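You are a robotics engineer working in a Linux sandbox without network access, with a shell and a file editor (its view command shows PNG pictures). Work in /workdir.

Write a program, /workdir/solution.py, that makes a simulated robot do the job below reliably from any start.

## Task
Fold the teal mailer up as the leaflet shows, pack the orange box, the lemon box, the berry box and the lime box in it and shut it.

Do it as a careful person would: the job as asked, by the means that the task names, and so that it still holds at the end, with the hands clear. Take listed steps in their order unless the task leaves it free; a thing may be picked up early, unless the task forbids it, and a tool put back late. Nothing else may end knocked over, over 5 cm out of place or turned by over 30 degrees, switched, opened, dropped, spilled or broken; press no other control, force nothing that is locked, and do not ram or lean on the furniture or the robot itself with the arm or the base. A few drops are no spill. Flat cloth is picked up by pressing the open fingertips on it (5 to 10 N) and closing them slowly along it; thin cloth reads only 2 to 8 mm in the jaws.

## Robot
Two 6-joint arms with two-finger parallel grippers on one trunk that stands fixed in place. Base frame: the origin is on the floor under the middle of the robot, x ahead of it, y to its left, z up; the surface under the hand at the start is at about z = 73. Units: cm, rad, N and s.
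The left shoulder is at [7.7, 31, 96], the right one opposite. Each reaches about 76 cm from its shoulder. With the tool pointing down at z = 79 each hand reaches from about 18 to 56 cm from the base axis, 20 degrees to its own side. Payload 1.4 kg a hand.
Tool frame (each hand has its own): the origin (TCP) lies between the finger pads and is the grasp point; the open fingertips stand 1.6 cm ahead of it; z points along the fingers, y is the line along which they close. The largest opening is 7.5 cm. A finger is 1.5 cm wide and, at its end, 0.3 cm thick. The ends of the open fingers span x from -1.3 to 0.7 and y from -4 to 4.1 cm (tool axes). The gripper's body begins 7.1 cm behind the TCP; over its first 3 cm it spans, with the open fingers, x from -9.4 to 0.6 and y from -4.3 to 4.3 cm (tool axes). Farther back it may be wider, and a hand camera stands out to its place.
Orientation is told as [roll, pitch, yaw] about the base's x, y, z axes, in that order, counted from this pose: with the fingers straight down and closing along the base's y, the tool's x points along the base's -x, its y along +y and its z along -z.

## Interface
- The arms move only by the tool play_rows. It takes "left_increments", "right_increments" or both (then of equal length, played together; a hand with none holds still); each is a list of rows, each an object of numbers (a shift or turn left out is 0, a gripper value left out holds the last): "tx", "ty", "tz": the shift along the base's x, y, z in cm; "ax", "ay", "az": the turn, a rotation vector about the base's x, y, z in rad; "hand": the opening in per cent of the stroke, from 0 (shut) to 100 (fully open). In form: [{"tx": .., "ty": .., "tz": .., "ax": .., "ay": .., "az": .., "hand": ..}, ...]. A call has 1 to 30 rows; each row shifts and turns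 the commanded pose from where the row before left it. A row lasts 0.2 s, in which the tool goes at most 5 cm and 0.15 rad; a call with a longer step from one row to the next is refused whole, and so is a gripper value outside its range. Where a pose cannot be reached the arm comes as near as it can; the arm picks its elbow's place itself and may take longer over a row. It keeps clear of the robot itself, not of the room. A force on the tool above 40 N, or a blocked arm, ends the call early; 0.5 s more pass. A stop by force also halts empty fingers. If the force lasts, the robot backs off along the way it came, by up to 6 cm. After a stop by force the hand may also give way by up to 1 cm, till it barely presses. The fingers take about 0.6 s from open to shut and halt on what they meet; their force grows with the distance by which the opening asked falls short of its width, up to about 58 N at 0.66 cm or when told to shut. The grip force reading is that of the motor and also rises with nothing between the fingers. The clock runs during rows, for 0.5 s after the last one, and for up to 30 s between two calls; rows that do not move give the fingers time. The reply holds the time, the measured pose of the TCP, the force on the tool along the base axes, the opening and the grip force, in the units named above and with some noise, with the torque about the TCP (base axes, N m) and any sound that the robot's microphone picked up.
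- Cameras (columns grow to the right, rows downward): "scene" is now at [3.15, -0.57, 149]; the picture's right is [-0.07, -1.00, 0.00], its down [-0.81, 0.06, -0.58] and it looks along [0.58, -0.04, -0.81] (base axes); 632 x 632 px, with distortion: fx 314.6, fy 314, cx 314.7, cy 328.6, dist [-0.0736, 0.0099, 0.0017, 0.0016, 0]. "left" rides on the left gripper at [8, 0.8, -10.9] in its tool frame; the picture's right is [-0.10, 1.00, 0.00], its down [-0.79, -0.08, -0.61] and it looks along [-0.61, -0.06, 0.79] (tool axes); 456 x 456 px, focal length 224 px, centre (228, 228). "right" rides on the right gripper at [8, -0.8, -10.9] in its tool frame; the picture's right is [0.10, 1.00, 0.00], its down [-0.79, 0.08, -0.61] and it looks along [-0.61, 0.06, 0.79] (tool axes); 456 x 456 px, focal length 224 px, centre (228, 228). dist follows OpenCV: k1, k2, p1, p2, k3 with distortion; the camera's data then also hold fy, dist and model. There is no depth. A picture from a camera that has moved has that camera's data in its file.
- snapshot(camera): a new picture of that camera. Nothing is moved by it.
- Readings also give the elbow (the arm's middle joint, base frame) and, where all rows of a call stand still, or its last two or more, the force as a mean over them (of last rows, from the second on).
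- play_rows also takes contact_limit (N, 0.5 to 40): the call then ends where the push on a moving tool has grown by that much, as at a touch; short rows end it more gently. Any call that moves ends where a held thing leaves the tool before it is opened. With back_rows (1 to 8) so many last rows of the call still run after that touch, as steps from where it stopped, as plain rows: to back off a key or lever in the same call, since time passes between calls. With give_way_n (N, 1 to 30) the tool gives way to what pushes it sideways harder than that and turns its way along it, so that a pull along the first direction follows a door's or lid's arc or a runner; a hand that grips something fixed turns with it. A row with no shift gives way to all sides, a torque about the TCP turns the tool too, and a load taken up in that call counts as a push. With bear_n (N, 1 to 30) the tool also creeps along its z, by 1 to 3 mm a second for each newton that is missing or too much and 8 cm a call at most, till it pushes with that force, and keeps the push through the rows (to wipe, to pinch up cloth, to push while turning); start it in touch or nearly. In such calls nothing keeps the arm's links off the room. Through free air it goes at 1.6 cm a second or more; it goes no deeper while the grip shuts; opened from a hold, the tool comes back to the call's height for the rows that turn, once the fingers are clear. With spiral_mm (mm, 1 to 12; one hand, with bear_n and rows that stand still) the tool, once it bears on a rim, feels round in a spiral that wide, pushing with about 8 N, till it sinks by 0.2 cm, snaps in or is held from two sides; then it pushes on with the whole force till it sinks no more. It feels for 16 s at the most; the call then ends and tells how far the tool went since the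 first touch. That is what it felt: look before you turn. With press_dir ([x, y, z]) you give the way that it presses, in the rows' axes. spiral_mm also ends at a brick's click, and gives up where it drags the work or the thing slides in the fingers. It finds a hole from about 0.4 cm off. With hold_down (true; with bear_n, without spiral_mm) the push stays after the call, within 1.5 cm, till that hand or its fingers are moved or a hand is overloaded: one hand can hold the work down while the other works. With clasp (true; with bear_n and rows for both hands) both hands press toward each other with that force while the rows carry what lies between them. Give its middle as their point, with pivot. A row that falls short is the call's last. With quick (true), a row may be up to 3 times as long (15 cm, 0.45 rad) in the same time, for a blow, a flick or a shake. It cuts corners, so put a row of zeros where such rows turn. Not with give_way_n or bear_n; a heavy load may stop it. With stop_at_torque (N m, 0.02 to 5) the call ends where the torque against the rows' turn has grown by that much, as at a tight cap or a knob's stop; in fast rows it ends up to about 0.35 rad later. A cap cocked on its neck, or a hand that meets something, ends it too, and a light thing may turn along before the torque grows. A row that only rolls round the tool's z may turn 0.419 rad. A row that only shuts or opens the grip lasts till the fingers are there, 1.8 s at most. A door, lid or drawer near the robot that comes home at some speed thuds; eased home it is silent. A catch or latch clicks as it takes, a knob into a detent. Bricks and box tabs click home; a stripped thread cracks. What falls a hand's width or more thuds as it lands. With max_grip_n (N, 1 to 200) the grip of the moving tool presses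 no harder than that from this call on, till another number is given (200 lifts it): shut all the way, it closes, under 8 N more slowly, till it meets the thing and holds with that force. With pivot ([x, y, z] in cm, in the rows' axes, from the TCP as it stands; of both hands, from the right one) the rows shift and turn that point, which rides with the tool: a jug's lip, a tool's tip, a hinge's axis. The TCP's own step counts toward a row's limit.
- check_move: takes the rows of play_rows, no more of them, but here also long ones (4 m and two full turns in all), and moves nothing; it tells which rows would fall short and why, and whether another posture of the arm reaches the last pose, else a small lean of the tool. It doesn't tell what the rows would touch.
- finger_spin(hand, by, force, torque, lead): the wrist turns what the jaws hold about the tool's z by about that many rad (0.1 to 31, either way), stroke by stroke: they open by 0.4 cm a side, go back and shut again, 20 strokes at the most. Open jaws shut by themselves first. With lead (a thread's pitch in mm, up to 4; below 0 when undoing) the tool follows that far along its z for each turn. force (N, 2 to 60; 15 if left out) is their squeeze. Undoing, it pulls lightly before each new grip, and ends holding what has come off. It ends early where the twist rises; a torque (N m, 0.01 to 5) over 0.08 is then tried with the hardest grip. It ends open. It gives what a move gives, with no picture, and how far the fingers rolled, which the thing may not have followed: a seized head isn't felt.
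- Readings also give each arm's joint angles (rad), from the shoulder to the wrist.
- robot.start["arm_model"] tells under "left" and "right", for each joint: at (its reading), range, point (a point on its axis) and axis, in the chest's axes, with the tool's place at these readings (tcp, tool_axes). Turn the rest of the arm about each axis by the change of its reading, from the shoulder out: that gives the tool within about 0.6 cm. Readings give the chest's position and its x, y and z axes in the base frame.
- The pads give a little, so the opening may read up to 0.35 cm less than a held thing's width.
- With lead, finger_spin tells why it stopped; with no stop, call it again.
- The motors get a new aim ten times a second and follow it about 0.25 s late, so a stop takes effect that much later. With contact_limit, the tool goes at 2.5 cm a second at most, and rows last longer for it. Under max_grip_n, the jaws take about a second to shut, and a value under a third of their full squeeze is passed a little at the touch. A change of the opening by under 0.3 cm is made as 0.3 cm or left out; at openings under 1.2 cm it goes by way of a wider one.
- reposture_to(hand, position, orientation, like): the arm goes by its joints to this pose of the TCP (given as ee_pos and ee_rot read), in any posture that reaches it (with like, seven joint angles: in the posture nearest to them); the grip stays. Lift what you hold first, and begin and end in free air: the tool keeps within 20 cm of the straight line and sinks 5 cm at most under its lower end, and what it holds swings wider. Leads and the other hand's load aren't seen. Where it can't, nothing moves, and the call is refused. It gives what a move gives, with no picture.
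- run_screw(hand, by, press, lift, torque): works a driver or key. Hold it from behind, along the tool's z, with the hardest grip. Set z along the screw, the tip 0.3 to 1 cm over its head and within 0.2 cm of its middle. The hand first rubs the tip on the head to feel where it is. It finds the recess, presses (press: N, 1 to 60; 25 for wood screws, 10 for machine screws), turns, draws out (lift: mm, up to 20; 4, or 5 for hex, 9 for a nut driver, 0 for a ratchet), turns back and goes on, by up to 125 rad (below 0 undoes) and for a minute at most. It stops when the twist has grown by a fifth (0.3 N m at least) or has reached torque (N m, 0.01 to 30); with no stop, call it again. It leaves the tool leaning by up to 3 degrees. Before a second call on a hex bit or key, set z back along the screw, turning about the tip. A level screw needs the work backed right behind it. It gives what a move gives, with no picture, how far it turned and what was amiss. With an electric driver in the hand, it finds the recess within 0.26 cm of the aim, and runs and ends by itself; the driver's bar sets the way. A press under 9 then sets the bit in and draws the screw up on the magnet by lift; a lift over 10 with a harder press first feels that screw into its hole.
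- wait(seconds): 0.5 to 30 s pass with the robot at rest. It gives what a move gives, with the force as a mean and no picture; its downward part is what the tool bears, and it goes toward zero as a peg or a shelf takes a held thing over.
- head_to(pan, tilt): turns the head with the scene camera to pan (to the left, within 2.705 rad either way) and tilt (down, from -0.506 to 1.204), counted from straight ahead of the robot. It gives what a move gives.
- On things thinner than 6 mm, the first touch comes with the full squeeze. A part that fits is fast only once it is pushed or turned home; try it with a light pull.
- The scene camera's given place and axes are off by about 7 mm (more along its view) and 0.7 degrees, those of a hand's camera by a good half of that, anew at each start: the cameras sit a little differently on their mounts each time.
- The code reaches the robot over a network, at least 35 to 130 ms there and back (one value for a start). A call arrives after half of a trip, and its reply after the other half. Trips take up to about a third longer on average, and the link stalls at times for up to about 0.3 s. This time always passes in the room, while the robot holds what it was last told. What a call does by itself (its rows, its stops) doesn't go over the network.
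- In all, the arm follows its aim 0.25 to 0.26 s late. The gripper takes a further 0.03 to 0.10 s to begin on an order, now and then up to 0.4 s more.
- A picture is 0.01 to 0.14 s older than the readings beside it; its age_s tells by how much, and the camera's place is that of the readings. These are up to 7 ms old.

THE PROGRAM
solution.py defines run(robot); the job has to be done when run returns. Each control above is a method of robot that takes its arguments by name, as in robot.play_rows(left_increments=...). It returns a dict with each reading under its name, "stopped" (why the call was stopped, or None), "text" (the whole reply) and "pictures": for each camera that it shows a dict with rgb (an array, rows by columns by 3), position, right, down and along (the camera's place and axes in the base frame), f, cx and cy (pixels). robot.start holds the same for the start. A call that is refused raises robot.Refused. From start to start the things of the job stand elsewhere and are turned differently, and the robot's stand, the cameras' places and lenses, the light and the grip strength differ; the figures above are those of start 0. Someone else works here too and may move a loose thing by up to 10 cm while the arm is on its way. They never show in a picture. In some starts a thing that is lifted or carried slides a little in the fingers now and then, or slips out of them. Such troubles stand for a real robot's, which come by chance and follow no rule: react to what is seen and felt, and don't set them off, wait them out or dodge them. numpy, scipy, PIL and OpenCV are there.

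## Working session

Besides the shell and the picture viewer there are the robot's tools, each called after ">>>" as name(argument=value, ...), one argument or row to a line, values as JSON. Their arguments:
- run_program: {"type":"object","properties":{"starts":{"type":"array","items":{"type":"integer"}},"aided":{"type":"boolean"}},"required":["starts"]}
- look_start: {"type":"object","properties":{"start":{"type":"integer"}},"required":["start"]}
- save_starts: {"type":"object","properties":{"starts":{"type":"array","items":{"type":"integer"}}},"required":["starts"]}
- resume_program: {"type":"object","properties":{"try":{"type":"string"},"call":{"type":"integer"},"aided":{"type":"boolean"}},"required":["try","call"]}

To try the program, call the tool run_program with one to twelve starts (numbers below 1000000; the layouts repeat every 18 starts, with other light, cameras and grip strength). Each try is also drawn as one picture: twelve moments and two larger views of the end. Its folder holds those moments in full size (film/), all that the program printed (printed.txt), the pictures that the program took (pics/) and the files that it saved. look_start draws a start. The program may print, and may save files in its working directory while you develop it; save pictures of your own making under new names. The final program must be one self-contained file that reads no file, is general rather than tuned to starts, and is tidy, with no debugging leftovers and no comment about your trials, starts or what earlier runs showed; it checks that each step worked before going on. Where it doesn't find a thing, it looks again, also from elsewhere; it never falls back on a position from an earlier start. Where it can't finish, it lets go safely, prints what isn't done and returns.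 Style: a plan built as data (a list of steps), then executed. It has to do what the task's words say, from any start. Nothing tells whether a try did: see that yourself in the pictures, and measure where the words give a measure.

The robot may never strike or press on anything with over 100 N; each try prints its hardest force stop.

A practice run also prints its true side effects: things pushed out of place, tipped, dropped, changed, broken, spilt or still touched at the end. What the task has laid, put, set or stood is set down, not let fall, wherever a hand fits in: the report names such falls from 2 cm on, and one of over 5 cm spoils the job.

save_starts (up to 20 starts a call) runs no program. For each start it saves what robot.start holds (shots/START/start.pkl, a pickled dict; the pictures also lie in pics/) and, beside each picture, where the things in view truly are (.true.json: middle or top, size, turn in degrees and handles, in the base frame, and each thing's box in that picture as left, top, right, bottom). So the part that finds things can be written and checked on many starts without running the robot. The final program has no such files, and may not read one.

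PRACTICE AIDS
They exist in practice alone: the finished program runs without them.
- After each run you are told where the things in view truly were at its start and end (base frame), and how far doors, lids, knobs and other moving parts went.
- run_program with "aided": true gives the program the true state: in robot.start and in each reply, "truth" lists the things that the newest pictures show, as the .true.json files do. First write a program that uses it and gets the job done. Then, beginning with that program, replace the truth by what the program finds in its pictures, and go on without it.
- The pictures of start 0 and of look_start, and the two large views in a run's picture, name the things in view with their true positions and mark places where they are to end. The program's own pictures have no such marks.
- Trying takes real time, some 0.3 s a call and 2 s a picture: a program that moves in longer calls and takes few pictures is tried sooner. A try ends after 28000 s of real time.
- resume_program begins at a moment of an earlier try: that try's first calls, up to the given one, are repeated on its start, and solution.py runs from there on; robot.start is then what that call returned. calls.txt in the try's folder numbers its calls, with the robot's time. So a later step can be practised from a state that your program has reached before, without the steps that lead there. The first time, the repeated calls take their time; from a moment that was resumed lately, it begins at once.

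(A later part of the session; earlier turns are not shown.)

```bash
cd /workdir; cat src/e_job.py
```

```text
# ---------------------------------------------------------------- poses at the mailer

OTHER = {"left": "right", "right": "left"}
EAR_STANDS = 74                         # least angle of an ear that a side can be rolled over
FOLLOW = 0.8                            # share of the fingers' way that a blank dragged by them goes
GAP = 7.8                               # between the open fingertips

# Where a hand holds the card down: spot (u, v), stance, opening, force.
ON_FLOOR_FRONT = ((6, -2), (0, 38, 5, 90), 0, 15)
ON_FLOOR_BACK = ((6, 1.5), (0, 35, 12, 90), 0, 15)
ON_FLOOR_INSIDE = ((3.3, 0), (-90, 34, 16, 180), 0, 14)
ON_SIDE_FLAP = ((17.3, 0), (0, 38, 0, 90), STROKE, 22)

# Ways of a fingertip along a panel's outer face: crease angle, u, v, clearance, stance.
UNDER_LID = [(0, 8.6, 14.5, 0, -90, 0, 55, 180), (8, 7.8, 14.5, 0.3, -90, 0, 57, 180), (20, 6.5, 14.5, 0.9, -90, 0, 60, 180),
             (50, 5.5, 14, 1.0, -90, -5, 60, 180), (78, 5.3, 13.5, 0.4, -90, -8, 57, 180), (95, 5.3, 13, 0.3, -90, -5, 53, 180)]
BEHIND_BACK = [(62, 5, 11, 1.2, -90, -14, 60, 180), (90, 5, 11, 0.4, -90, -5, 55, 180),
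               (105, 5, 11, 0.3, -90, -3, 51, 180), (125, 5, 11, 0.2, -90, 0, 45, 180), (151, 5, 11, 0.1, -90, 10, 35, 180)]
BEHIND_FRONT = [(15, 5, -8.8, 1.05, 0, 40, 31, 90), (35, 5, -8.6, 0.65, 0, 40, 35, 90), (55, 5, -8.5, 0.15, 0, 38, 36, 90),
                (95, 5, -8.4, 0.1, 0, 35, 25, 90), (130, 5, -8.4, 0.1, 0, 35, 18, 90), (159, 5, -8.6, 0.1, 0, 35, 15, 90)]
BEHIND_EAR = {
    "back": [(-22, 11.6, 5.8, 0.5, 187, -31, 8, -90), (0, 11.6, 5.8, 0.4, 187, -31, 8, -90),
             (25, 11.6, 6.15, 0.4, 187, -31, -8, -90), (60, 11.4, 6.4, 0.3, 187, -29, -27, -90),
             (90, 11.3, 6.35, 0.3, 187, -27, -31, -90), (138, 11.3, 6.3, 0.4, 187, -24, -31, -90)],
    "front": [(-22, 11.6, -5.8, 0.5, 187, -24, 22, 90), (0, 11.6, -5.8, 0.4, 187, -24, 22, 90),
              (25, 11.5, -6.15, 0.4, 187, -24, 18, 90), (60, 11.2, -6.3, 0.3, 187, -24, 10, 90),
              (90, 10.9, -6.1, 0.3, 187, -24, 5, 90), (143, 10.9, -6.0, 0.4, 187, -24, 0, 90)]}
BEHIND_WALL = {"front": [(angle, 6, -8.6, 0.3, 0, 35, 20, 90) for angle in (55, 94)],
               "back": [(angle, 5.5, 8.9, 0.3, -90, -5, 55, 180) for angle in (55, 94)]}

# Rolling a side over: outer wall's angle, inner wall's angle to it, way along the inner wall, clearance,
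# pitch, lean, and room between the second finger and the outer wall (jaws shut where it is below 0).
ROLL = [(3, 22, 1.9, 0.5, 0, 50, -9), (20, 32, 2.1, 0.35, 0, 50, -9), (50, 42, 2.6, 0.25, 8, 54, -9),
        (78, 55, 3.0, 0.15, 22, 52, -9), (81, 58, 3.05, 0.14, 24, 49, 0.6), (93, 72, 3.3, 0.1, 34, 36, 0.6),
        (92, 95, 3.3, 0.1, 38, 18, 0.1), (90, 125, 3.5, 0.1, 38, 3, 0), (90, 150, 3.9, 0.05, 38, 0, 0)]
ROUND_OUTER = [(0, 12, -1, 0.6, -90, 10, 55, 180), (45, 12, -1, 0.2, -90, 22, 50, 180), (70, 12.2, -1, 0.1, -90, 30, 40, 180),
               (90, 12.3, -1, 0.1, -90, 36, 28, 180)]

# Leading the tuck flap in: lid's angle, flap's angle, way along the flap, lean, force.
TUCK_IN = [(53, 72, 3, 5, 0.8), (53, 83, 3, 10, 1.3), (53, 95, 3.1, 17, 1.6), (53, 110, 3.2, 25, 1.7), (53, 126, 3.3, 32, 1.7),
           (58, 126, 3.3, 32, 1.7), (63, 124, 3.2, 32, 1.6), (68, 120, 2.9, 32, 1.5), (73, 114, 2.5, 32, 1.3)]


def stays(angle):
    """The angle that a crease springs back to from this one."""
    return 0.6 * (angle - 15)


def outside(mailer, side, panel, u, v, clear):
    """A point off a panel's outer face and the direction into that face, as the hand on that side sees them."""
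    rot, shift = mailer.frames()[panel]
    mirror = np.array([SIDES[side], 1, 1])
    point = mailer.local(rot @ (np.array([u, v, -clear]) * mirror) + shift)
    return point * mirror, rot[:, 2] @ mailer.axes * mirror


def arc(mailer, side, panel, keys, first, last, stiffness=0.0, gap=0):
    """Poses of a fingertip that follows a panel from one crease angle to another.

    It leans on the panel as hard as a crease of that stiffness (N cm per degree) pushes back.
    """
    keys, poses, (_, crease, axis, _) = np.array(keys, float), [], PANELS[panel]
    for angle in np.linspace(first, last, 2 + int(abs(last - first) / 5)):
        u, v, clear, *stance = (np.interp(angle, keys[:, 0], column) for column in keys.T[1:])
        point, inward = outside(mailer.but({panel: angle}), side, panel, u, v, clear)
        point[2] = max(point[2], 0.3)
        lever = np.linalg.norm(np.cross([SIDES[side] * u, v, 0] - crease, axis))
        push = stiffness * max(angle - max(mailer[panel], stays(angle)), 0) / lever
        poses.append(Stance(mailer, side, *stance).at(point, push * inward, abs(gap), 0.8, -gap / 2))
    return poses


def roll_pose(mailer, side, outer, fold, along, clear, pitch, lean, room):
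    """One finger on the inner side wall; the other one, once the jaws are open, outside the outer wall."""
    folded = mailer.but({f"{side} outer": outer, f"{side} rim": fold / 2, f"{side} inner": fold / 2})
    point, inward = outside(folded, side, f"{side} inner", 13.76 + along, -1.0, clear)
    point[2] = max(point[2], 0.3)
    gap = 0 if room < 0 else (SIDE_U + 0.1 + room - point[0]) / np.cos(np.radians(lean))
    return Stance(mailer, side, -90, pitch, lean, 180).at(point, inward * min(0.9, 0.3 + outer / 120), gap, 0.7, -gap / 2)


def half_rolled(mailer, side):
    return mailer[f"{side} rim"] + mailer[f"{side} inner"] > 65


def flap_grip(mailer, side, panel, opening=0, pitch=45):
    """The jaws on both faces of a wing, or of the tuck flap."""
    upright = mailer.but({"back": 90, "lid": 0, panel: 0})
    u, height, pitch = (4.8, 16.66, 41) if panel == "tuck" else (LID_U + 2.1, 10.6, pitch)
    pose = Stance(upright, side, 0, pitch).at([u, HALF_V, height])
    (rot0, shift0), (rot, shift) = upright.frames()[panel], mailer.frames()[panel]
    return Pose(rot @ rot0.T @ (pose.tip - shift0) + shift, rot @ rot0.T @ pose.axes, opening=opening)


def straddle(mailer, side, panel, spot, stance, clear=0.1, least=0.0, force=0.0):
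    """One finger at a spot on the outer face of a wing or the tuck flap, the other one on the lid."""
    stance = Stance(mailer, side, *stance)
    if panel != "tuck":
        stance.corner = -stance.corner
    point, inward = outside(mailer, side, panel, *spot, clear)
    rot, shift = mailer.frames()["lid"]
    gap = ((shift - stance.origin - stance.frame @ point) @ rot[:, 2] - 0.1) / (stance.across @ rot[:, 2])
    gap = max(gap, least)
    return stance.at(point, force * inward, gap, 0.7, -gap / 2)


def over_wing(mailer, side, wing, lid, clear=0.15, least=0.0, force=0.0):
    folded, stance = mailer.but({f"{side} wing": wing, "lid": lid}), (20, 42, min(1.25 * lid, 52), 90)
    return straddle(folded, side, f"{side} wing", (LID_U + 2.7, 17.2 - lid / 60), stance, clear, least, force)


def over_tuck(mailer, lid, tuck, along, lean, force, clear=0.1):
    folded = mailer.but({"lid": lid, "tuck": tuck})
    return straddle(folded, "right", "tuck", (1.5, 19.47 + along), (0, 45, lean, 90), clear, 4.3 * (lid < 53), force)


def on_lid(mailer, lid, u, force=0.0):
    point, inward = outside(mailer.but({"lid": lid}), "left", "lid", u, 17.4, 0.15)
    return Stance(mailer, "left", 0, 51).at(point, force * inward, 0, 0.6)


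def on_side_wall(mailer, side, opening=0):
    return Stance(mailer, side, -90, 43).at([EAR_U, -1.8, 3.4], opening=opening)


def beside(mailer, side, clear, height=0, force=0):
    """Both fingertips against the outside of a side wall."""
    return Stance(mailer, side, 0, 54).at([SIDE_U + 0.7 + clear, -0.8, 1.8 + height], (-force, 0, 0), 5.5, 0.8 + height / 4)


def box_grip(bottom, axes, pitch, height=0.8):
    """The jaws across a box with this middle of its underside and these axes, the camera toward its x."""
    hand = axes @ tool_axes(0, pitch)
    return Pose(bottom + axes @ [0.4, 0, height] - 0.55 * np.clip(pitch / 10, -1, 1) * hand[:, 0], hand)


# ---------------------------------------------------------------- folding

class Folder(Watcher):
    """Slides the mailer about and folds its creases."""

    def approach(self, paths, **options):
        """Swing hands to the first poses of their paths, see that the mailer is still there, and go on."""
        self.rig.move_both({side: [path[0].swung()] for side, path in paths.items()}, **options)
        if not self.touching:
            self.confirm()
        self.touching |= set(paths)
        self.rig.move_both({side: path[1:] for side, path in paths.items()})
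        self.rig.settle(*paths)

    def withdraw(self, *sides, opening=None):
        """Ease off, back the hands out along their fingers and take them to their lookouts."""
        goals = {side: self.rig.arms[side].goal for side in sides}
        self.rig.move_both({side: [goal.shifted(0, opening=opening)] * (3 if opening else 1)
                            + [goal.shifted(0.4 * UP), goal.shifted(0.4 * UP).backed(8)] for side, goal in goals.items()})
        self.touching -= set(sides)
        self.look_out(*sides)

    @contextmanager
    def holding(self, side, spot, stance, opening, force):
        """Keep the card down with one hand."""
        stance, spot = Stance(self.mailer, side, *stance), np.r_[spot, 0.15]
        self.approach({side: [stance.at(spot, opening=opening).backed(8), stance.at(spot + UP)]})
        self.rig.move(side, stance.at(spot, -2 * UP, pace=0.4), stance.at(spot, -force * UP))
        self.holder = side
        yield
        self.withdraw(side)

    def pinch(self, side, grip, force):
        """Shut the jaws on both faces of a wall or a flap."""
        self.approach({side: [grip.backed(6), grip]})
        self.rig.move(side, *[grip.shifted(0, opening=0)] * 6, max_grip_n=force)

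    @contextmanager
    def gripping(self, side):
        """Hold the mailer by a latched side wall."""
        self.pinch(side, on_side_wall(self.mailer, side, 3.2), 15)
        self.holder = side
        yield
        self.withdraw(side, opening=3)

    def stroke(self, goal, spots):
        """Press fingertips on these spots of the card and slide it toward a goal; it follows only in part."""
        mailer, ways = self.mailer, {}
        centre, swing = mailer.place(CENTRE), wrap(goal["yaw"] - mailer["yaw"])
        for side, spot in spots.items():
            way = [centre + t * (goal.place(CENTRE) - centre) + about(UP, t * swing) @ (mailer.place(spot) - centre)
                   for t in np.linspace(0, 1 / FOLLOW, 7)]
            axes = self.rig.arms[side].easy_axes(way) if mailer["back"] < 10 else Stance(mailer, side, 0, 38).axes
            ways[side] = [Pose(point - (0.55 * axes[:, 0] if axes[2, 0] < -0.1 else 0), axes, opening=0) for point in way]
        self.approach({side: [way[0].shifted(7 * UP, opening=0), way[0].shifted(UP)] for side, way in ways.items()})
        self.rig.move_together({side: (
            [way[0].shifted(0, -2 * UP, pace=0.4), way[0].shifted(0, -8 * UP)],
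            [b.shifted(0, -8 * UP + 3.5 * unit(b.tip - a.tip), pace=1.0) for a, b in zip(way, way[1:])],
            [way[-1].shifted(0, -8 * UP), way[-1], way[-1].shifted(7 * UP)]) for side, way in ways.items()})
        self.touching.clear()

    def slide(self, place):
        """Take the mailer one stroke nearer to one of its working places."""
        mailer, final = self.mailer, self.table.places[place]
        if mailer["tuck"] > 25 or mailer["lid"] > 20:
            goal, steps = final, [final["x"] - mailer["x"], final["y"] - mailer["y"], wrap(final["yaw"] - mailer["yaw"])]
            self.approach({side: [beside(mailer, side, 4, 5), beside(mailer, side, 1.2)] for side in SIDES})
            self.rig.move_together({side: (
                [beside(mailer, side, 0), beside(mailer, side, 0, force=4)],
                [beside(mailer.moved(PLACE, np.multiply(steps, share)), side, 0, force=4) for share in (0.3, 0.6, 1, 1)],
                [beside(final, side, 1), beside(final, side, 4, 5)]) for side in SIDES})
            self.touching.clear()
        elif self.latched:
            with self.gripping("right"):
                self.rig.move("right", on_side_wall(final, "right").shifted(0, pace=0.7))
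                self.rig.settle("right")
            goal = final
        else:
            goal = next_stop(mailer, final)
            swing, shift = wrap(goal["yaw"] - mailer["yaw"]), goal.place(CENTRE) - mailer.place(CENTRE)
            if mailer["back"] > 10:
                spots = {side: np.array([16.8 * sign, 0, 0.15]) for side, sign in SIDES.items()}
            elif np.linalg.norm(shift) > 4:
                side = "left" if (mailer.place(CENTRE) + shift / 2)[1] > 0 else "right"
                near = mailer.local([34, -6 * SIDES[side], TABLE_Z] - shift) - CENTRE
                spots = {side: CENTRE + near * [1, 1, 0] * min(1, 5 / np.linalg.norm(near))}
            else:
                across = about(UP, -90 - mailer["yaw"] - swing / FOLLOW / 2)[:, 0]
                spots = {side: CENTRE + min(11, on_card(sign * across) - 1.5) * sign * across for side, sign in SIDES.items()}
            self.stroke(goal, spots)
        return {key: goal[key] for key in PLACE}

    def lift_edge(self, sides, panel, crease, way, length, least=8, target=45):
        """Raise a flat panel's edge: one finger stands on the card, the other one carries the edge round it.

        crease is the point (u, v) of the crease to work at, way the direction (degrees) from there to the edge.
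        """
        rig, first = self.rig, np.clip(self.mailer[panel], 0, 15)
        out, gap, press = about(UP, way)[:, 0], GAP - 0.8, 14
        behind = gap - length * np.cos(np.radians(first))
        anchor, rate = np.r_[crease, 0.1] - behind * out, length / (length + behind)

        def pose(roll, gap, force, share=0.0, opening=None, lift=0.0, pace=2.0):
            """The hand rolled about the standing finger; the other one takes a share of the force."""
            along = np.cos(np.radians(roll - 1.2)) * out + np.sin(np.radians(roll - 1.2)) * UP
            dip = max(pitch, np.interp(roll, (5, 25), (0, 28)))
            stance = Stance(self.mailer, "right", 0 if way % 180 else -90, dip, roll - 1.2, way)
            return stance.at(anchor + lift * UP + share * gap * along, -force * UP, opening, pace, out.sum() * gap * (share - 0.5))

        for pitch, side in itertools.product(range(least, 40, 4), sides):
            arm = rig.arms[side]
            if arm.reaches((pose(roll, GAP, 0, lift=lift) for roll in (0, 10, 20, 30) for lift in (0, 6)), 0.25):
                break
        self.rest(OTHER[side])
        self.approach({side: [pose(0, GAP, 0, opening=STROKE, lift=6), pose(0, GAP, 0, lift=0.7)]}, max_grip_n=9)
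        rig.move(side, pose(0, GAP, 2, 0.5, pace=0.3), pose(0, GAP, press / 2, 0.3), pose(0, GAP, press, 0.3))
        rig.move(side, *[pose(0, gap, press, 0.3, gap - 2.8)] * 7)
        for angles in np.array_split(np.arange(first + 3, target + 1, 3.0), 3):
            path = []
            for angle in angles:
                roll = rate * (angle - first)
                gap = behind * np.cos(np.radians(roll)) + length * np.cos(np.radians(angle - roll))
                path.append(pose(roll, gap, min(press + roll, 21), 0, gap - 2.8))
            rig.move(side, *path, holding=True)
            if arm.opening < gap - 2.2:
                break
        else:
            rig.wait(4)
        roll = min(roll, rate * max(stays(target) - first, 0))
        rig.move(side, pose(roll, gap, press), pose(roll, GAP, 6, 0, STROKE), pose(roll, GAP, 3), pose(roll, GAP, 0, lift=0.5),
                 pose(roll, GAP, 0, lift=4), pose(0, GAP, 0, lift=6))
        self.touching.clear()

    def sweep(self, side, panel, keys, stiffness, dwell, entry, mailer=None, gap=0):
        """Push a panel past its place, let the crease set, and ease it back; entry lists offsets to come in by."""
        mailer, frame = mailer or self.mailer, Stance(self.mailer, side).frame
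        top = keys[-1][0]
        way = arc(mailer, side, panel, keys, max(keys[0][0], mailer[panel] - 20), top, stiffness, gap)
        self.approach({side: [way[0].shifted(frame @ offset, opening=gap) for offset in entry]})
        self.rig.move(side, *way)
        self.rig.wait(dwell)
        same_spot = [(key[0], *keys[-1][1:3], *key[3:]) for key in keys]
        way = arc(mailer, side, panel, same_spot, top, max(keys[0][0], stays(top) - 8), 0, gap)
        self.rig.move(side, *way, *(way[-1].shifted(frame @ offset) for offset in entry[::-1]))

    def raise_back(self):
        """Slip a finger in under the raised wing and bring up the back wall by the lid."""
        rig, mailer, stance = self.rig, self.mailer, Stance(self.mailer, "right", -90, 0, 55, 180)
        with self.holding("left", *ON_FLOOR_FRONT):
            self.approach({"right": [stance.at([14.5, 14.5, 6], opening=0), stance.at([13.5, 14.5, 1])]})
            rig.move("right", stance.at([13.5, 14.5, 0.25], -UP, pace=0.4), stance.at([11, 14.5, 0.25], -UP, pace=0.6),
                     *arc(mailer, "right", "back", UNDER_LID, 0, 95, 0.15))
            rig.wait(2)
            rig.move("right", *arc(mailer, "right", "back", UNDER_LID, 95, 40))
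        with self.holding("left", *ON_SIDE_FLAP):
            rig.move("right", *arc(mailer, "right", "back", UNDER_LID[:-1] + BEHIND_BACK[2:], 40, 151, 0.15))
            rig.wait(10)
            way = arc(mailer, "right", "back", BEHIND_BACK, 151, 73)
            rig.move("right", *way, way[-1].shifted(mailer.axes @ [9, 0, 2]))
            self.look_out("right")

    def crease_back(self):
        with self.holding("left", *ON_SIDE_FLAP):
            self.sweep("right", "back", BEHIND_BACK, 0.15, 10, [(8.8, -0.3, 0.3), (4, 0.2, 0.2)])
            self.look_out("right")

    def crease_front(self):
        with self.holding("left", *ON_FLOOR_BACK):
            self.sweep("right", "front", BEHIND_FRONT, 0.15, 10, [(0, -1.4, 6), (0, -1.7, 0)], gap=4)
            self.look_out("right")

    def crease_ears(self, side):
        with self.holding(OTHER[side], *ON_FLOOR_INSIDE):
            for wall, keys in BEHIND_EAR.items():
                ear = f"{side} {wall} ear"
                if self.mailer[ear] < EAR_STANDS:
                    self.sweep(side, ear, keys, 0.045, 7, [(5.5, 0, 6.5), (2.5, 0, 1.5)], self.mailer.but({wall: 84}))
            self.look_out(side)

    def right_walls(self):
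        """Push the front and back wall upright again where they lean outward."""
        with self.holding("left", *ON_SIDE_FLAP):
            for wall, entry in (("back", [(9.5, 0, 3), (4, 0, 1)]), ("front", [(3, -2, 5), (0, 0, 1)])):
                self.sweep("right", wall, BEHIND_WALL[wall], 0.15, 3, entry)
                self.look_out("right")

    def take_flap(self, side, panel, **options):
        self.pinch(side, flap_grip(self.mailer, side, panel, 4, **options), 8)

    def flatten_wing(self):
        """Bend the raised wing back level with the lid, out of the side wall's way."""
        grips = [flap_grip(self.mailer.but({"right wing": angle, "back": back}), "right", "right wing", pitch=40)
                 for angle, back in ((0, 85), (-20, 88), (0, 86))]
        with self.holding("left", *ON_SIDE_FLAP):
            self.take_flap("right", "right wing", pitch=40)
            self.rig.move("right", *grips[:2])
            self.rig.wait(4)
            self.rig.move("right", grips[2])
            self.withdraw("right", opening=3)

    def roll_side(self, side):
        """Roll a side wall up and over the ears, till the jaws stand astride it."""
        rig, mailer = self.rig, self.mailer
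        low, keys = Stance(mailer, side, -90, 0, 50, 180), ROLL
        if half_rolled(mailer, side):
            way, keys = arc(mailer, side, f"{side} outer", ROUND_OUTER, mailer[f"{side} outer"] - 15, 90, 0.1, -7), ROLL[6:]
            self.approach({side: [way[0].shifted(6 * UP + 2 * low.frame[:, 0], opening=7), way[0]]}, max_grip_n=10)
            rig.move(side, *way, roll_pose(mailer, side, *keys[0]))
        else:
            self.approach({side: [low.at([21.5, -1, 6], opening=0), low.at([20.5, -1, 1])]}, max_grip_n=10)
            rig.move(side, low.at([20, -1, 0.3], -0.5 * UP, pace=0.4), low.at([17, -1, 0.3], -0.5 * UP, pace=0.6))
        for first, last in zip(keys, keys[1:]):
            between = [last] if first[-1] < 0 <= last[-1] else np.linspace(first, last, 6)[1:]
            rig.move(side, *(roll_pose(mailer, side, *key) for key in between))

    def latch_side(self, side):
        """Roll a side over, squeeze it flat at its foot and rub it down till its tabs click into the floor."""
        rig, mailer, clicks = self.rig, self.mailer, self.rig.clicks

        def astride(height, down=0, opening=None, pace=2.0, u=EAR_U):
            return Stance(mailer, side, -90, 38).at([u, 0.3, height], -down * UP, opening, pace)

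        def rub(height, grip):
            rig.move(side, *[astride(height, 0, 0, 0.3)] * 6, max_grip_n=grip)
            with suppress(Trouble):
                rig.move(side, astride(height, 21, pace=0.15), *[astride(height, 21)] * 4)
            rig.move(side, *[astride(height - 1, opening=1.6)] * 3, astride(3, pace=1))

        with self.holding(OTHER[side], *ON_FLOOR_INSIDE):
            if stands(mailer, side):
                self.approach({side: [astride(3, opening=3).backed(6), astride(3)]})
            else:
                self.roll_side(side)
                rig.move(side, astride(0.2, 0, 2.6, 0.4, 7.3), astride(0.2, 3, pace=0.4, u=7.3))
                height = mailer.local(rig.arms[side].pose.tip)[2] + 0.55
                rig.move(side, astride(height, pace=0.3, u=7.3))
                rig.settle(side)
                rig.move(side, *[astride(height, -1, 0, 0.3)] * 8, max_grip_n=26)
                rub(height, 8)
            for grip in (9, 11, 7):
                if rig.clicks == clicks:
                    rub(3, grip)
            if rig.clicks > clicks:
                self.clicked.add(side)
            rig.move(side, *[astride(3, opening=2.5)] * 2, astride(3).backed(7))
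        self.touching.clear()

    def crease_wing(self, side):
        """Fold a wing in, first by its faces, then squeezed toward the lid."""
        rig, mailer, wing = self.rig, self.mailer, f"{side} wing"
        angle, lid, aside = mailer[wing], mailer["lid"], mailer.axes[:, 0] * 5 * SIDES[side] + UP
        with self.gripping(OTHER[side]):
            if angle < 45:
                self.take_flap(side, wing)
                rig.move(side, *(flap_grip(mailer.but({wing: angle}), side, wing) for angle in np.linspace(angle, 100, 8)[1:]))
                rig.wait(3)
                rig.move(side, *(flap_grip(mailer.but({wing: angle}), side, wing) for angle in (80, 60)))
                self.withdraw(side, opening=3)
                angle = 55
            first, last = (over_wing(mailer, side, angle, lid, 0.9, 4.6) for angle in (angle - 5, 80))
            self.approach({side: [first.shifted(aside, opening=first.opening), first]}, max_grip_n=6)
            rig.move(side, *(over_wing(mailer, side, angle, lid, 0.1, 4.6 * (angle < 108), 1.5) for angle in np.linspace(angle, 152, 14)))
            rig.wait(7)
            rig.move(side, *(over_wing(mailer, side, angle, lid, 0.1, 4.6 * (angle < 108)) for angle in (130, 110, 95)), last, last.shifted(aside))
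            self.look_out(side)

    def crease_tuck(self):
        rig, mailer = self.rig, self.mailer

        def grips(first, last):
            return [flap_grip(mailer.but({"lid": lid, "tuck": tuck}), "right", "tuck") for lid, tuck in np.linspace(first, last, 10)]

        with self.gripping("left"):
            self.take_flap("right", "tuck")
            rig.move("right", *grips((mailer["lid"], mailer["tuck"]), (-58, 130)))
            rig.wait(8)
            rig.move("right", *grips((-58, 130), (2, 70)))
            self.withdraw("right", opening=3)

    def lower_lid(self):
        """Keep both wings in and bring the lid down till they are between the side walls."""
        rig, mailer, lid = self.rig, self.mailer, self.mailer["lid"]
        aside = {side: mailer.axes[:, 0] * 5 * sign + UP for side, sign in SIDES.items()}
        first = {side: over_wing(mailer, side, 76, lid, 0.6, 4.4) for side in SIDES}
        self.approach({side: [pose.shifted(aside[side], opening=pose.opening), pose] for side, pose in first.items()})
        rig.move_both({side: [over_wing(mailer, side, 94, lid, 0.1, 4.4, 0.5),
                              *(over_wing(mailer, side, 94, angle, 0.1, 0, 0.5) for angle in np.linspace(lid, 58, 10)[1:])]
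                       for side in SIDES})
        rig.wait(3)
        last = {side: over_wing(mailer, side, 84, 36, 0.6, 4) for side in SIDES}
        rig.move_both({side: [over_wing(mailer, side, 88, 48, 0.3, 3.5), pose, pose.shifted(aside[side])] for side, pose in last.items()})
        self.touching.clear()

    def tuck_in(self):
        """With one hand behind the mailer, bend the tuck flap back and lead it down behind the front wall."""
        rig, mailer = self.rig, self.mailer
        lid, stop = mailer["lid"], Stance(mailer, "left", -90, 0, 60, 180)
        behind = [stop.at([10, 7.5, 7], opening=0), stop.at([4, 7, 2.4]), stop.at([-2, 6.8, 2])]
        self.approach({"left": behind})
        rig.move("left", stop.at([-2, 5.7, 2], pace=0.5))
        first = over_tuck(mailer, lid, 68, 3, 5, 0, 0.6)
        self.approach({"right": [first.shifted(mailer.axes @ [5, 0, 6], opening=first.opening), first.shifted(3 * UP), first]})
        rig.move("right", *(over_tuck(mailer, angle, 70, 3, 5, 0.5) for angle in np.linspace(lid, 52, 5)))
        rig.follow("right", [over_tuck(mailer, *key) for key in TUCK_IN])
        taking = on_lid(mailer, 66, 4.5)
        rig.move("left", behind[-1], stop.at([0, 7.2, 6]), taking.shifted(4 * UP), taking, on_lid(mailer, 74, 4.5, 1.5))
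        pose = over_tuck(mailer, 72, 103, 2.2, 32, 0)
        rig.move("right", pose.shifted(0, opening=pose.opening + 0.5))
        self.withdraw("right")
        self.press_on(74, 4.5)

    def press_on(self, lid, u):
        """Go on pressing the lid till it is shut."""
        mailer = self.mailer
        self.rig.move("left", *(on_lid(mailer, max(angle, lid), u, force) for angle, force in ((76, 1.5), (83, 2), (90, 4), (90, 6))))
        self.rig.wait(5)
        self.rig.move("left", on_lid(mailer, 90, u), on_lid(mailer, 90, u).shifted(7 * UP))
        self.touching.clear()

    def press_lid(self):
        mailer = self.mailer
        first = on_lid(mailer, mailer["lid"] - 8, 0)
        self.approach({"left": [first.shifted(6 * UP, opening=0), first]})
        self.press_on(mailer["lid"], 0)


def on_card(direction):
    """How far the flat blank reaches from its middle in a direction."""
    outlines = [outline[:, :2].astype(np.float32) for *_, outline in PANELS.values()]
    for reach in np.arange(5, 14, 0.5):
        point = tuple((CENTRE + reach * direction)[:2])
        if max(cv2.pointPolygonTest(outline, point, True) for outline in outlines) < -0.4:
            break
    return reach


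def next_stop(mailer, final):
    """Where one stroke is to take the blank: toward its place first, then round."""
    swing, shift = np.clip(wrap(final["yaw"] - mailer["yaw"]), -35, 35), final.place(CENTRE) - mailer.place(CENTRE)
    if np.linalg.norm(shift) > 4 and mailer["back"] < 10:
        swing, shift = 0, shift * min(1, 10 / np.linalg.norm(shift))
    turned = mailer.but({"yaw": mailer["yaw"] + swing})
    x, y, _ = turned.origin + mailer.place(CENTRE) + shift - turned.place(CENTRE)
    return turned.but({"x": x, "y": y})
```

```bash
cd /workdir; cat src/f_pack.py src/g_plan.py src/d_cal.py src/d_watch.py
```

```text
# ---------------------------------------------------------------- packing

PITCH = 37          # of a hand that sets a box into the mailer
CARRY = 2.8         # height at which a box travels over the table
HOVER = 6           # height from which a hand comes down on a box


class Grip(namedtuple("Grip", "side pitch twist")):
    """A way to take a box; jaws that are twisted against it turn it as they shut."""

    def on(self, box):
        return box_grip(box.bottom, box.axes @ about(UP, self.twist), self.pitch)


def area(mailer, us, vs):
    return mailer.place([(us[0], vs[0], 0), (us[1], vs[0], 0), (us[1], vs[1], 0), (us[0], vs[1], 0)])


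class Packer(Folder):
    """Moves the boxes: out of the way while the mailer is folded, then into it."""

    def __init__(self, robot):
        super().__init__(robot)
        self.packed, self.carrying = {}, None

    def busy_cells(self):
        """The part of the table that the mailer and the hands working on it still need."""
        first, flat, upright = self.table.places.values()
        mailer, polygons = self.mailer, [area(upright, (-25.5, 25.5), (-5, 6)), area(upright, (-19, 19), (-11, 11))]
        if mailer["right outer"] > 45:
            return self.table.cover([area(mailer, (-15, 15), (-20, 10))], 0)
        if mailer["back"] < 45:
            polygons += [area(place, (-21, 21), (-11, 25)) for place in (first, flat)] + [area(flat, (0, 25.5), (8, 26))]
        way = [mailer]
        while mailer["back"] < 45 and offset(way[-1], first) > 0.1:
            goal = next_stop(way[-1], first)
            steps = [goal["x"] - way[-1]["x"], goal["y"] - way[-1]["y"], goal["yaw"] - way[-1]["yaw"]]
            way += [way[-1].moved(PLACE, np.multiply(steps, share)) for share in (0.25, 0.5, 0.75, 1)]
        return self.table.cover(polygons, 0) | self.table.cover([o for stop in way for o in stop.outlines().values()], 2)

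    def allows(self, grip, box):
        pose = grip.on(box)
        return self.table.has_room(pose) and self.rig.arms[grip.side].reaches([pose, pose.shifted(HOVER * UP)])

    def grips(self, box, pitches=(PITCH,), twists=(0,)):
        """The grips by which a box can be taken, best first."""
        sides = sorted(SIDES, key=lambda side: SIDES[side] * box.bottom[1])
        grips = (Grip(side, pitch, twist + half) for side, twist, pitch, half in itertools.product(sides, twists, pitches, (0, 180)))
        return (grip for grip in grips if self.allows(grip, box))

    def in_the_way(self):
        busy = self.busy_cells()
        return [name for name, box in self.boxes.items() if name not in self.packed and (
            (self.table.cover([footprint(box)], 0) & busy).any() or self.latched and not any(self.grips(box)))]

    def parking(self):
        """A box that is in the way, a grip on it, and a free spot from which it can be packed later."""
        for name in self.in_the_way():
            found = self.parking_for(name)
            if found:
                return name, *found
        raise Trouble("there is no room for the boxes")

    def parking_for(self, name):
        box, middle = self.boxes[name], self.table.places["upright"]["y"]
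        others = [footprint(other, (1, 2.5)) for key, other in self.boxes.items() if key != name and key not in self.packed]
        free = self.table.top & ~self.busy_cells() & ~self.table.cover(others, 0)
        spots = [Box(np.array([x, middle + sign * u, TABLE_Z]), about(UP, 180))
                 for x in np.arange(38, 60, 1.0) for u in np.arange(22, 37, 1.0) for sign in (-1, 1)]
        spots = [spot for spot in spots if free[self.table.cover([footprint(spot, (0.5, 0.5))], 0)].all()]
        spots.sort(key=lambda spot: spot.bottom[0] + abs(spot.bottom[1]) - 40 * (spot.bottom[1] * box.bottom[1] > 0))
        grips = list(itertools.islice(self.grips(box, (PITCH, 24, 12, 44, 0, -22), (0, 15, -15, 30, -30)), 6))
        for spot in spots[:150]:
            for grip, half in itertools.product(grips, (0, 180)):
                if self.allows(grip._replace(twist=half), spot) and any(self.grips(spot)):
                    return grip, grip._replace(twist=half).on(spot)
        return None

    def find_boxes(self):
        """Find the boxes on the table; for those that do not show, look with the hands' cameras too."""
        self.rest(*SIDES)
        self.boxes = find_boxes(self.rig.look("scene"))
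        for (x, y), side in itertools.product(((34, 26), (44, 12), (30, 38)), SIDES):
            if all(name in self.boxes or name in self.packed for name in BOXES):
                return
            self.rig.move(side, Pose([x, -y * SIDES[side], 98], tool_axes(180, 15), pace=None))
            self.boxes = find_boxes(self.rig.look("scene")) | find_boxes(self.rig.look(side)) | self.boxes
            self.rest(side)

    def take(self, name, grip):
        """Look at a box from close by, grip it and lift it."""
        rig, side, box = self.rig, grip.side, self.boxes[name]
        rig.move(side, self.lookout(side), grip.on(box).shifted(HOVER * UP, opening=STROKE, pace=None))
        view = rig.look(side)
        box, score = fit_lying(view, colour_maps(view), name, box, 1.6)
        if score < BOX_SHOWS:
            raise Trouble(f"the {name} box is not where it was")
        pose = grip.on(box)
        rig.move(side, pose.shifted(2.5 * UP, opening=5.6 + abs(wrap(grip.twist, 180)) / 17))
        rig.settle(side)
        rig.move(side, pose.shifted(0, pace=1.0))
        rig.settle(side)
        rig.move(side, *[pose.shifted(0, opening=0)] * 8, max_grip_n=15)
        if abs(rig.arms[side].opening - BOX[1] + 0.1) > 0.4:
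            raise Trouble(f"the {name} box is not in the jaws")
        self.carrying = side
        rig.move(side, pose.shifted(CARRY * UP), holding=True)

    def release(self, side, pose, opening, *way):
        self.rig.move(side, *[pose.shifted(0, opening=opening)] * 3, *way)
        self.carrying = None

    def park(self):
        """Move one of the boxes that are in the way."""
        name, grip, put = self.parking()
        rig, side = self.rig, grip.side
        self.take(name, grip)
        rig.move(side, *level_way(rig.arms[side], put.shifted(CARRY * UP)), holding=True)
        rig.settle(side)
        rig.move(side, put.shifted(0, -UP, pace=0.6), holding=True)
        self.release(side, put, 5, put.shifted(HOVER * UP))

    def berth(self):
        """For the next box: its place along the mailer, the place where it comes down, its tilt and its drop."""
        taken = sorted(self.packed.values())
        if len(taken) < 2:
            sign = 1 if taken and taken[0] < 0 else -1
            return 5.35 * sign, 4.6 * sign, 13 * sign, 0
        low, high = max(zip(taken, taken[1:]), key=lambda pair: pair[1] - pair[0])
        if len(taken) == 2:
            return low + BOX[1] + 0.05, low + BOX[1] + 1.2, 0, 1.0
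        return (low + high) / 2, (low + high) / 2, 0, 1.0

    def pack(self, name):
        rig, mailer = self.rig, self.mailer
        side, pitch, _ = grip = next(self.grips(self.boxes[name]))
        self.take(name, grip)
        u, entry, tilt, drop = self.berth()
        axes = mailer.axes @ about([0, 1, 0], -tilt) @ about(UP, -90)
        edge = np.sign(tilt) * BOX[1] / 2

        def over(u, v, height, pace=2.0):
            return box_grip(mailer.place([u - edge, v + 0.3, CARD + height]) + edge * axes[:, 1], axes, pitch).shifted(0, pace=pace)

        arm, sign = rig.arms[side], SIDES[side]
        rig.move(side, *level_way(arm, over(19 * sign, -1.5, CARRY)), over(14 * sign, -1.5, 6.2),
                 over(entry, -1, 6.2, 3), holding=True)
        rig.look(side)
        rig.move(side, over(entry, 0, 5.5), over(entry, 0, 2.3), holding=True)
        rig.settle(side)
        rig.move(side, over(entry, 0, 1, 0.5), over(u, 0, 1, 0.4), holding=True)
        rig.settle(side)
        rig.move(side, over(u, 0, drop, 0.4), holding=True)
        self.release(side, over(u, 0, drop), 3.7, over(u - tilt / 28, 0, drop + 2.5, 1), over(u - tilt / 28, -2, drop + 7))
        self.packed[name] = u
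        rig.look(side)


def offset(mailer, place):
    """How far a mailer is from a place, counting three degrees as a centimetre."""
    return max(abs(mailer["x"] - place["x"]), abs(mailer["y"] - place["y"]), abs(wrap(mailer["yaw"] - place["yaw"])) / 3)


def level_way(arm, last):
    """Poses on to one at about the same height, turning the way round that the arm's joints allow."""
    first, start, end = arm.goal, arm.wanted, arm.reach(last)
    poses = [arm.pose_at(start + share * (end - start)) for share in np.linspace(0, 1, 7)[1:]]
    for pose, share in zip(poses, np.linspace(0, 1, 7)[1:]):
        heading = [np.degrees(np.arctan2(p.axes[1, 1], p.axes[0, 1])) for p in (first, pose, last)]
        ends = [Pose(p.tip, about(UP, heading[1] - yaw) @ p.axes) for p, yaw in ((first, heading[0]), (last, heading[2]))]
        level = ends[0].toward(ends[1], share)
        pose.tip, pose.axes, pose.pace = level.tip, level.axes, 3.0
    return poses


# ---------------------------------------------------------------- the plan

class Job(Packer):
    def let_go(self):
        """Set down what is carried, open the jaws and take the hands away."""
        rig = self.rig
        if self.carrying and rig.arms[self.carrying].opening > 1:
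            rig.lower(self.carrying)
        for side in sorted(SIDES, key=lambda side: side == self.holder):
            if side in self.touching or rig.arms[side].pose.tip[2] < TABLE_Z + 12:
                rig.free(side)
        for side in SIDES:
            rig.aim_anew(side)
        self.touching.clear()
        self.carrying = self.holder = None

    def look_again(self, expected):
        if expected is not None:
            self.see(expected)

    def look_at_all(self, expected):
        self.find_boxes()


Step = namedtuple("Step", "title action done expected needs tries", defaults=({}, (), 4))


def at_least(limits, ease):
    """A test that creases stand at these angles or beyond; it asks a little less after each further try."""
    return lambda job, tried: all(job.mailer[name] >= low - ease * max(tried - 1, 0) for name, low in limits.items())


def survey(count):
    return Step("survey the table", (Job.survey,), lambda job, _: len(job.sightings) >= count, None)


def slide(place, slack=1.3):
    return Step("slide the mailer to its place", (Job.slide, place),
                lambda job, tried: offset(job.mailer, job.table.places[place]) < slack + tried / 10, {}, (CLEAR,), 14)


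def fold(title, action, limits, expected, needs=(), tries=4, ease=2):
    return Step(title, action, at_least(limits, ease), expected, needs, tries)


CLEAR = Step("move the boxes aside", (Job.park,), lambda job, _: not job.in_the_way(), "boxes", (), 8)
WALLS = Step("set the walls upright", (Job.right_walls,), lambda job, tried: job.latched or tried, {"front": 86, "back": 84})


def ears(side):
    names = [f"{side} {wall} ear" for wall in ("front", "back")]
    return fold(f"fold the {side} ears in", (Job.crease_ears, side), dict.fromkeys(names, EAR_STANDS),
                {name: 88 for name in names} | {"front": 85, "back": 85}, (slide("upright"),))


def side_wall(side):
    inner, rim, outer = (f"{side} {part}" for part in ("inner", "rim", "outer"))
    lift = Step(f"lift the {side} side's edge", (Job.lift_edge, [side], inner, (13.5 * SIDES[side], -0.3), 90 - 90 * SIDES[side], 5.08, 32, 39),
                lambda job, _: job.mailer[inner] + job.mailer[rim] + 2 * job.mailer[outer] > 11, {inner: 8, rim: 8}, (), 8)
    return Step(f"roll the {side} side over and latch it", (Job.latch_side, side),
                lambda job, _: side in job.latched,
                {outer: 90, rim: 90, inner: 90}, (slide("upright"), lift, WALLS))


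PLAN = [
    survey(1),
    slide("first"),
    survey(2),
    CLEAR,
    fold("lift the front wall's edge", (Job.lift_edge, ["right"], "front", (3, -HALF_V), -90, 5.0),
         {"front": 15}, {"front": 18}, (slide("first", 2),), 10, 0.5),
    fold("lift the right wing's edge", (Job.lift_edge, ["right", "left"], "right wing", (LID_U, 15.8), 0, 4.12),
         {"right wing": 15}, {"right wing": 18}, (slide("flat", 2),), 10, 0.5),
    fold("raise the back wall", (Job.raise_back,), {"back": 52}, {"back": 85, "lid": 0, "right wing": 18}),
    fold("crease the back wall", (Job.crease_back,), {"back": 81}, {"back": 85, "lid": 0}),
    slide("upright"),
    fold("crease the front wall", (Job.crease_front,), {"front": 82}, {"front": 85}, (slide("upright"),)),
    ears("right"),
    ears("left"),
    Step("flatten the right wing", (Job.flatten_wing,), lambda job, _: job.mailer["right wing"] < 11, {"right wing": 3, "back": 84},
         (slide("upright"),)),
    side_wall("right"),
    side_wall("left"),
    *(Step(f"pack the {name} box", (Job.pack, name), lambda job, _, name=name: name in job.packed, "all",
           (slide("upright"), CLEAR)) for name in BOXES),
    *(fold(f"fold the {side} wing in", (Job.crease_wing, side), {f"{side} wing": 78}, {f"{side} wing": 87, "lid": 0},
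           (slide("upright"),)) for side in SIDES),
    fold("crease the tuck flap", (Job.crease_tuck,), {"tuck": 60}, {"tuck": 72, "lid": -10}, (slide("upright"),)),
    fold("lower the lid", (Job.lower_lid,), {"lid": 28}, {"lid": 35, "left wing": 88, "right wing": 88}, (slide("upright"),)),
    fold("lead the tuck flap in", (Job.tuck_in,), {"lid": 70, "tuck": 75}, {"lid": 91, "tuck": 88}),
    fold("press the lid shut", (Job.press_lid,), {"lid": 87}, {"lid": 91, "tuck": 88}),
]


def carry_out(job, step):
    """Do a step, and what it needs, until it is seen to be done."""
    for attempt in itertools.count():
        if step.done(job, attempt):
            return
        if attempt == step.tries:
            raise Trouble(f"could not {step.title}")
        for need in step.needs:
            carry_out(job, need)
        action, *arguments = step.action
        more = {}
        try:
            more = action(job, *arguments) or {}
        except (Trouble, job.rig.robot.Refused) as trouble:
            print(f"{step.title}: {trouble}")
            job.let_go()
        if step.expected == "all" or isinstance(step.expected, dict):
            job.see(step.expected | more if isinstance(step.expected, dict) else {})
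        if step.expected in ("all", "boxes"):
            job.find_boxes()


def run(robot):
    job = Job(robot)
    for number, step in enumerate(PLAN):
        try:
            carry_out(job, step)
        except (Trouble, robot.Refused) as trouble:
            print(f"Stopped: {trouble}. Not done: {'; '.join(step.title for step in PLAN[number:])}.")
            break
    job.rest(*SIDES)


FINGERTIPS = np.array([[0.5, -4.03, 1.6], [0.5, 4.03, 1.6]])      # open, tool frame


def fingertip_misses(views):
    """Where the open fingertips show in one hand's pictures, as a function of its camera's mount error."""
    view = copy.copy(views[0])
    bright = np.max([other.smooth.max(2) for other in views], 0)
    position, axes = view.position, view.axes = view.told
    found = []
    for tip in FINGERTIPS:
        column, row = view.project(tip).astype(int)
        patch = cv2.resize(bright[row - 20:row + 40, column - 30:column + 30], None, fx=4, fy=4)
        dark = np.percentile(patch, 3)
        mask = patch < dark + 0.4 * (np.percentile(patch[:120], 50) - dark)
        _, labels, stats, _ = cv2.connectedComponentsWithStats(mask.astype(np.uint8))
        rows, columns = np.nonzero(labels == 1 + stats[1:, cv2.CC_STAT_AREA].argmax())
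        top = np.array([columns[rows < rows.min() + 8].mean(), rows.min()])
        found.append((top + 0.5) / 4 - 0.5 + [column - 30, row - 20])

    def misses(mount):
        view.position, view.axes = position + mount[:3], turn(mount[3:]) @ axes
        return (view.project(FINGERTIPS) - found).ravel()

    return misses


def calibrate(rig, sightings):
    """Fit the arms' and cameras' errors to pictures of the flat blank; gives the blank's last place.

    Each sighting is a list of the blank's rough place and the views of it there.
    """
    arms, views = list(rig.arms.values()), [view for _, *views in sightings for view in views]
    tips = [fingertip_misses([view for view in views if view.camera == arm.side]) for arm in arms]
    per_arm = np.r_[[0.02] * 6, 0.8, 0.5, 0.4, 0.012, 0.012, [0.3] * 3, [0.006] * 3]
    spreads = np.r_[[0.6] * 3, [0.01] * 3, per_arm, per_arm, [3.0, 3.0, 5.0] * len(sightings)]

    def unpack(x):
        rig.errors = x[:40]
        for arm, errors in zip(arms, x[6:40].reshape(2, -1)):
            arm.true, arm.mount = arm.chain.adjusted(errors[:6], errors[6:9], errors[9:11]), errors[11:]
        for view in views:
            rig.place_camera(view)
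        return [moved for (mailer, *seen), shift in zip(sightings, x[40:].reshape(-1, 3))
                for moved in [mailer.moved(PLACE, shift)] * len(seen)]

    def fingertips(_):
        return np.concatenate([4 * soften(misses(arm.mount), 1.5) for arm, misses in zip(arms, tips)])

    reaches = [8, 4, 2.5, 2] if rig.errors.any() else [24, 14, 8, 4, 2.5, 2]
    x, misses = fit_outline(views, unpack, np.r_[rig.errors, np.zeros(len(spreads) - 40)], spreads, reaches, fingertips)
    return unpack(x)[-1], misses


# ---------------------------------------------------------------- keeping track of things

CENTRE = np.array([0.0, 6.0, 0.15])     # middle of the flat blank's upper face
SURVEY = [((0, 0, 17), (-90, 0, 0, 0)), ((10, 0, 12), (30, 20, 0, 0)), ((6, -2, 11), (-120, 0, 25, 180))]
FREE_GRIP = 30


def stands(mailer, side):
    """Whether a side wall stays up by itself, which it does only with its tabs in their slots."""
    return mailer[f"{side} outer"] > 76


class Watcher:
    """Knows where the mailer, the boxes and the table are, and where the hands wait."""

    def __init__(self, robot):
        self.rig = Rig(robot)
        self.mailer = self.table = self.scene = self.holder = None
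        self.boxes, self.sightings = {}, []
        self.touching, self.clicked, self.latched = set(), set(), set()

    def wait_at(self, poses):
        poses = {side: [pose] for side, pose in poses.items() if self.rig.arms[side].goal.rows_to(pose, 1) > 1
                 or self.rig.arms[side].opening < STROKE - 0.5}
        if poses:
            self.rig.move_both(poses, max_grip_n=FREE_GRIP)

    def rest(self, *sides):
        """Take hands out of the scene camera's view of the table."""
        self.wait_at({side: Pose([27, -41 * SIDES[side], 99], tool_axes(-135 * SIDES[side]), opening=STROKE, pace=None)
                      for side in sides})

    def lookout(self, side):
        """The pose from which a hand's camera sees the mailer end on."""
        return Stance(self.table.places["upright"], side, -15, 35).at([20, -3, 16], opening=STROKE, pace=None)

    def look_out(self, *sides):
        self.wait_at({side: self.lookout(side) for side in sides})

    def survey(self):
        """Look at the flat blank from all round, and calibrate the arms and cameras on it."""
        rig = self.rig
        rig.take(rig.robot.head_to(pan=0, tilt=1.0))
        self.rest(*SIDES)
        self.scene = rig.look("scene")
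        self.mailer, share = find_blank(self.scene)
        if share < 0.5:
            raise Trouble("the flat mailer does not show")
        x, y, _ = self.mailer.place(CENTRE)
        middle, views = Mailer({"x": np.clip(x - 6, 35, 41), "y": np.clip(y, -8, 8), "yaw": -90}), [self.scene]
        for side, arm in rig.arms.items():
            poses = [Stance(middle, side, *stance).at(point, opening=STROKE, pace=None) for point, stance in SURVEY]
            for pose in poses + ([self.lookout(side)] if self.table else []):
                if arm.solve(pose) is not None:
                    rig.move(side, pose)
                    views.append(rig.look(side))
            self.rest(side)
        self.confirm()
        self.mailer, _ = calibrate(rig, self.sightings + [[self.mailer, *views]])
        self.sightings.append([self.mailer, *views])
        self.boxes = find_boxes(self.scene)
        self.table = self.table or Table(self.scene, self.mailer, self.boxes)

    def confirm(self):
        """Make sure that the mailer still lies where it was last seen."""
        teal = cv2.erode(np.uint8(self.scene.cyan > TEAL), np.ones((3, 3))) & self.scene.cover(self.mailer)
        if (teal & (self.rig.look("scene").yellow > WOOD)).sum() > 0.02 * teal.sum():
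            raise Trouble("the mailer has moved")

    def see(self, expected):
        """Find the mailer anew, knowing which creases have been worked on and what they should have come to."""
        self.look_out(*SIDES)
        views = [self.rig.look(camera) for camera in ("scene", *SIDES)]
        fixed = [f"{side} {part}" for side in self.latched for part in ("outer", "rim", "inner", "front ear", "back ear")]
        fixed += ["front", "back"] * (len(self.latched) == 2)
        self.scene, self.mailer = views[0], fit_mailer(views, self.mailer, expected, dict.fromkeys(fixed, 90.0))
        standing = {side for side in SIDES if stands(self.mailer, side)}
        self.mailer = self.mailer.but({f"{side} {part}": 90.0 for side in standing for part in ("rim", "inner")})
        self.latched = standing & self.clicked
```

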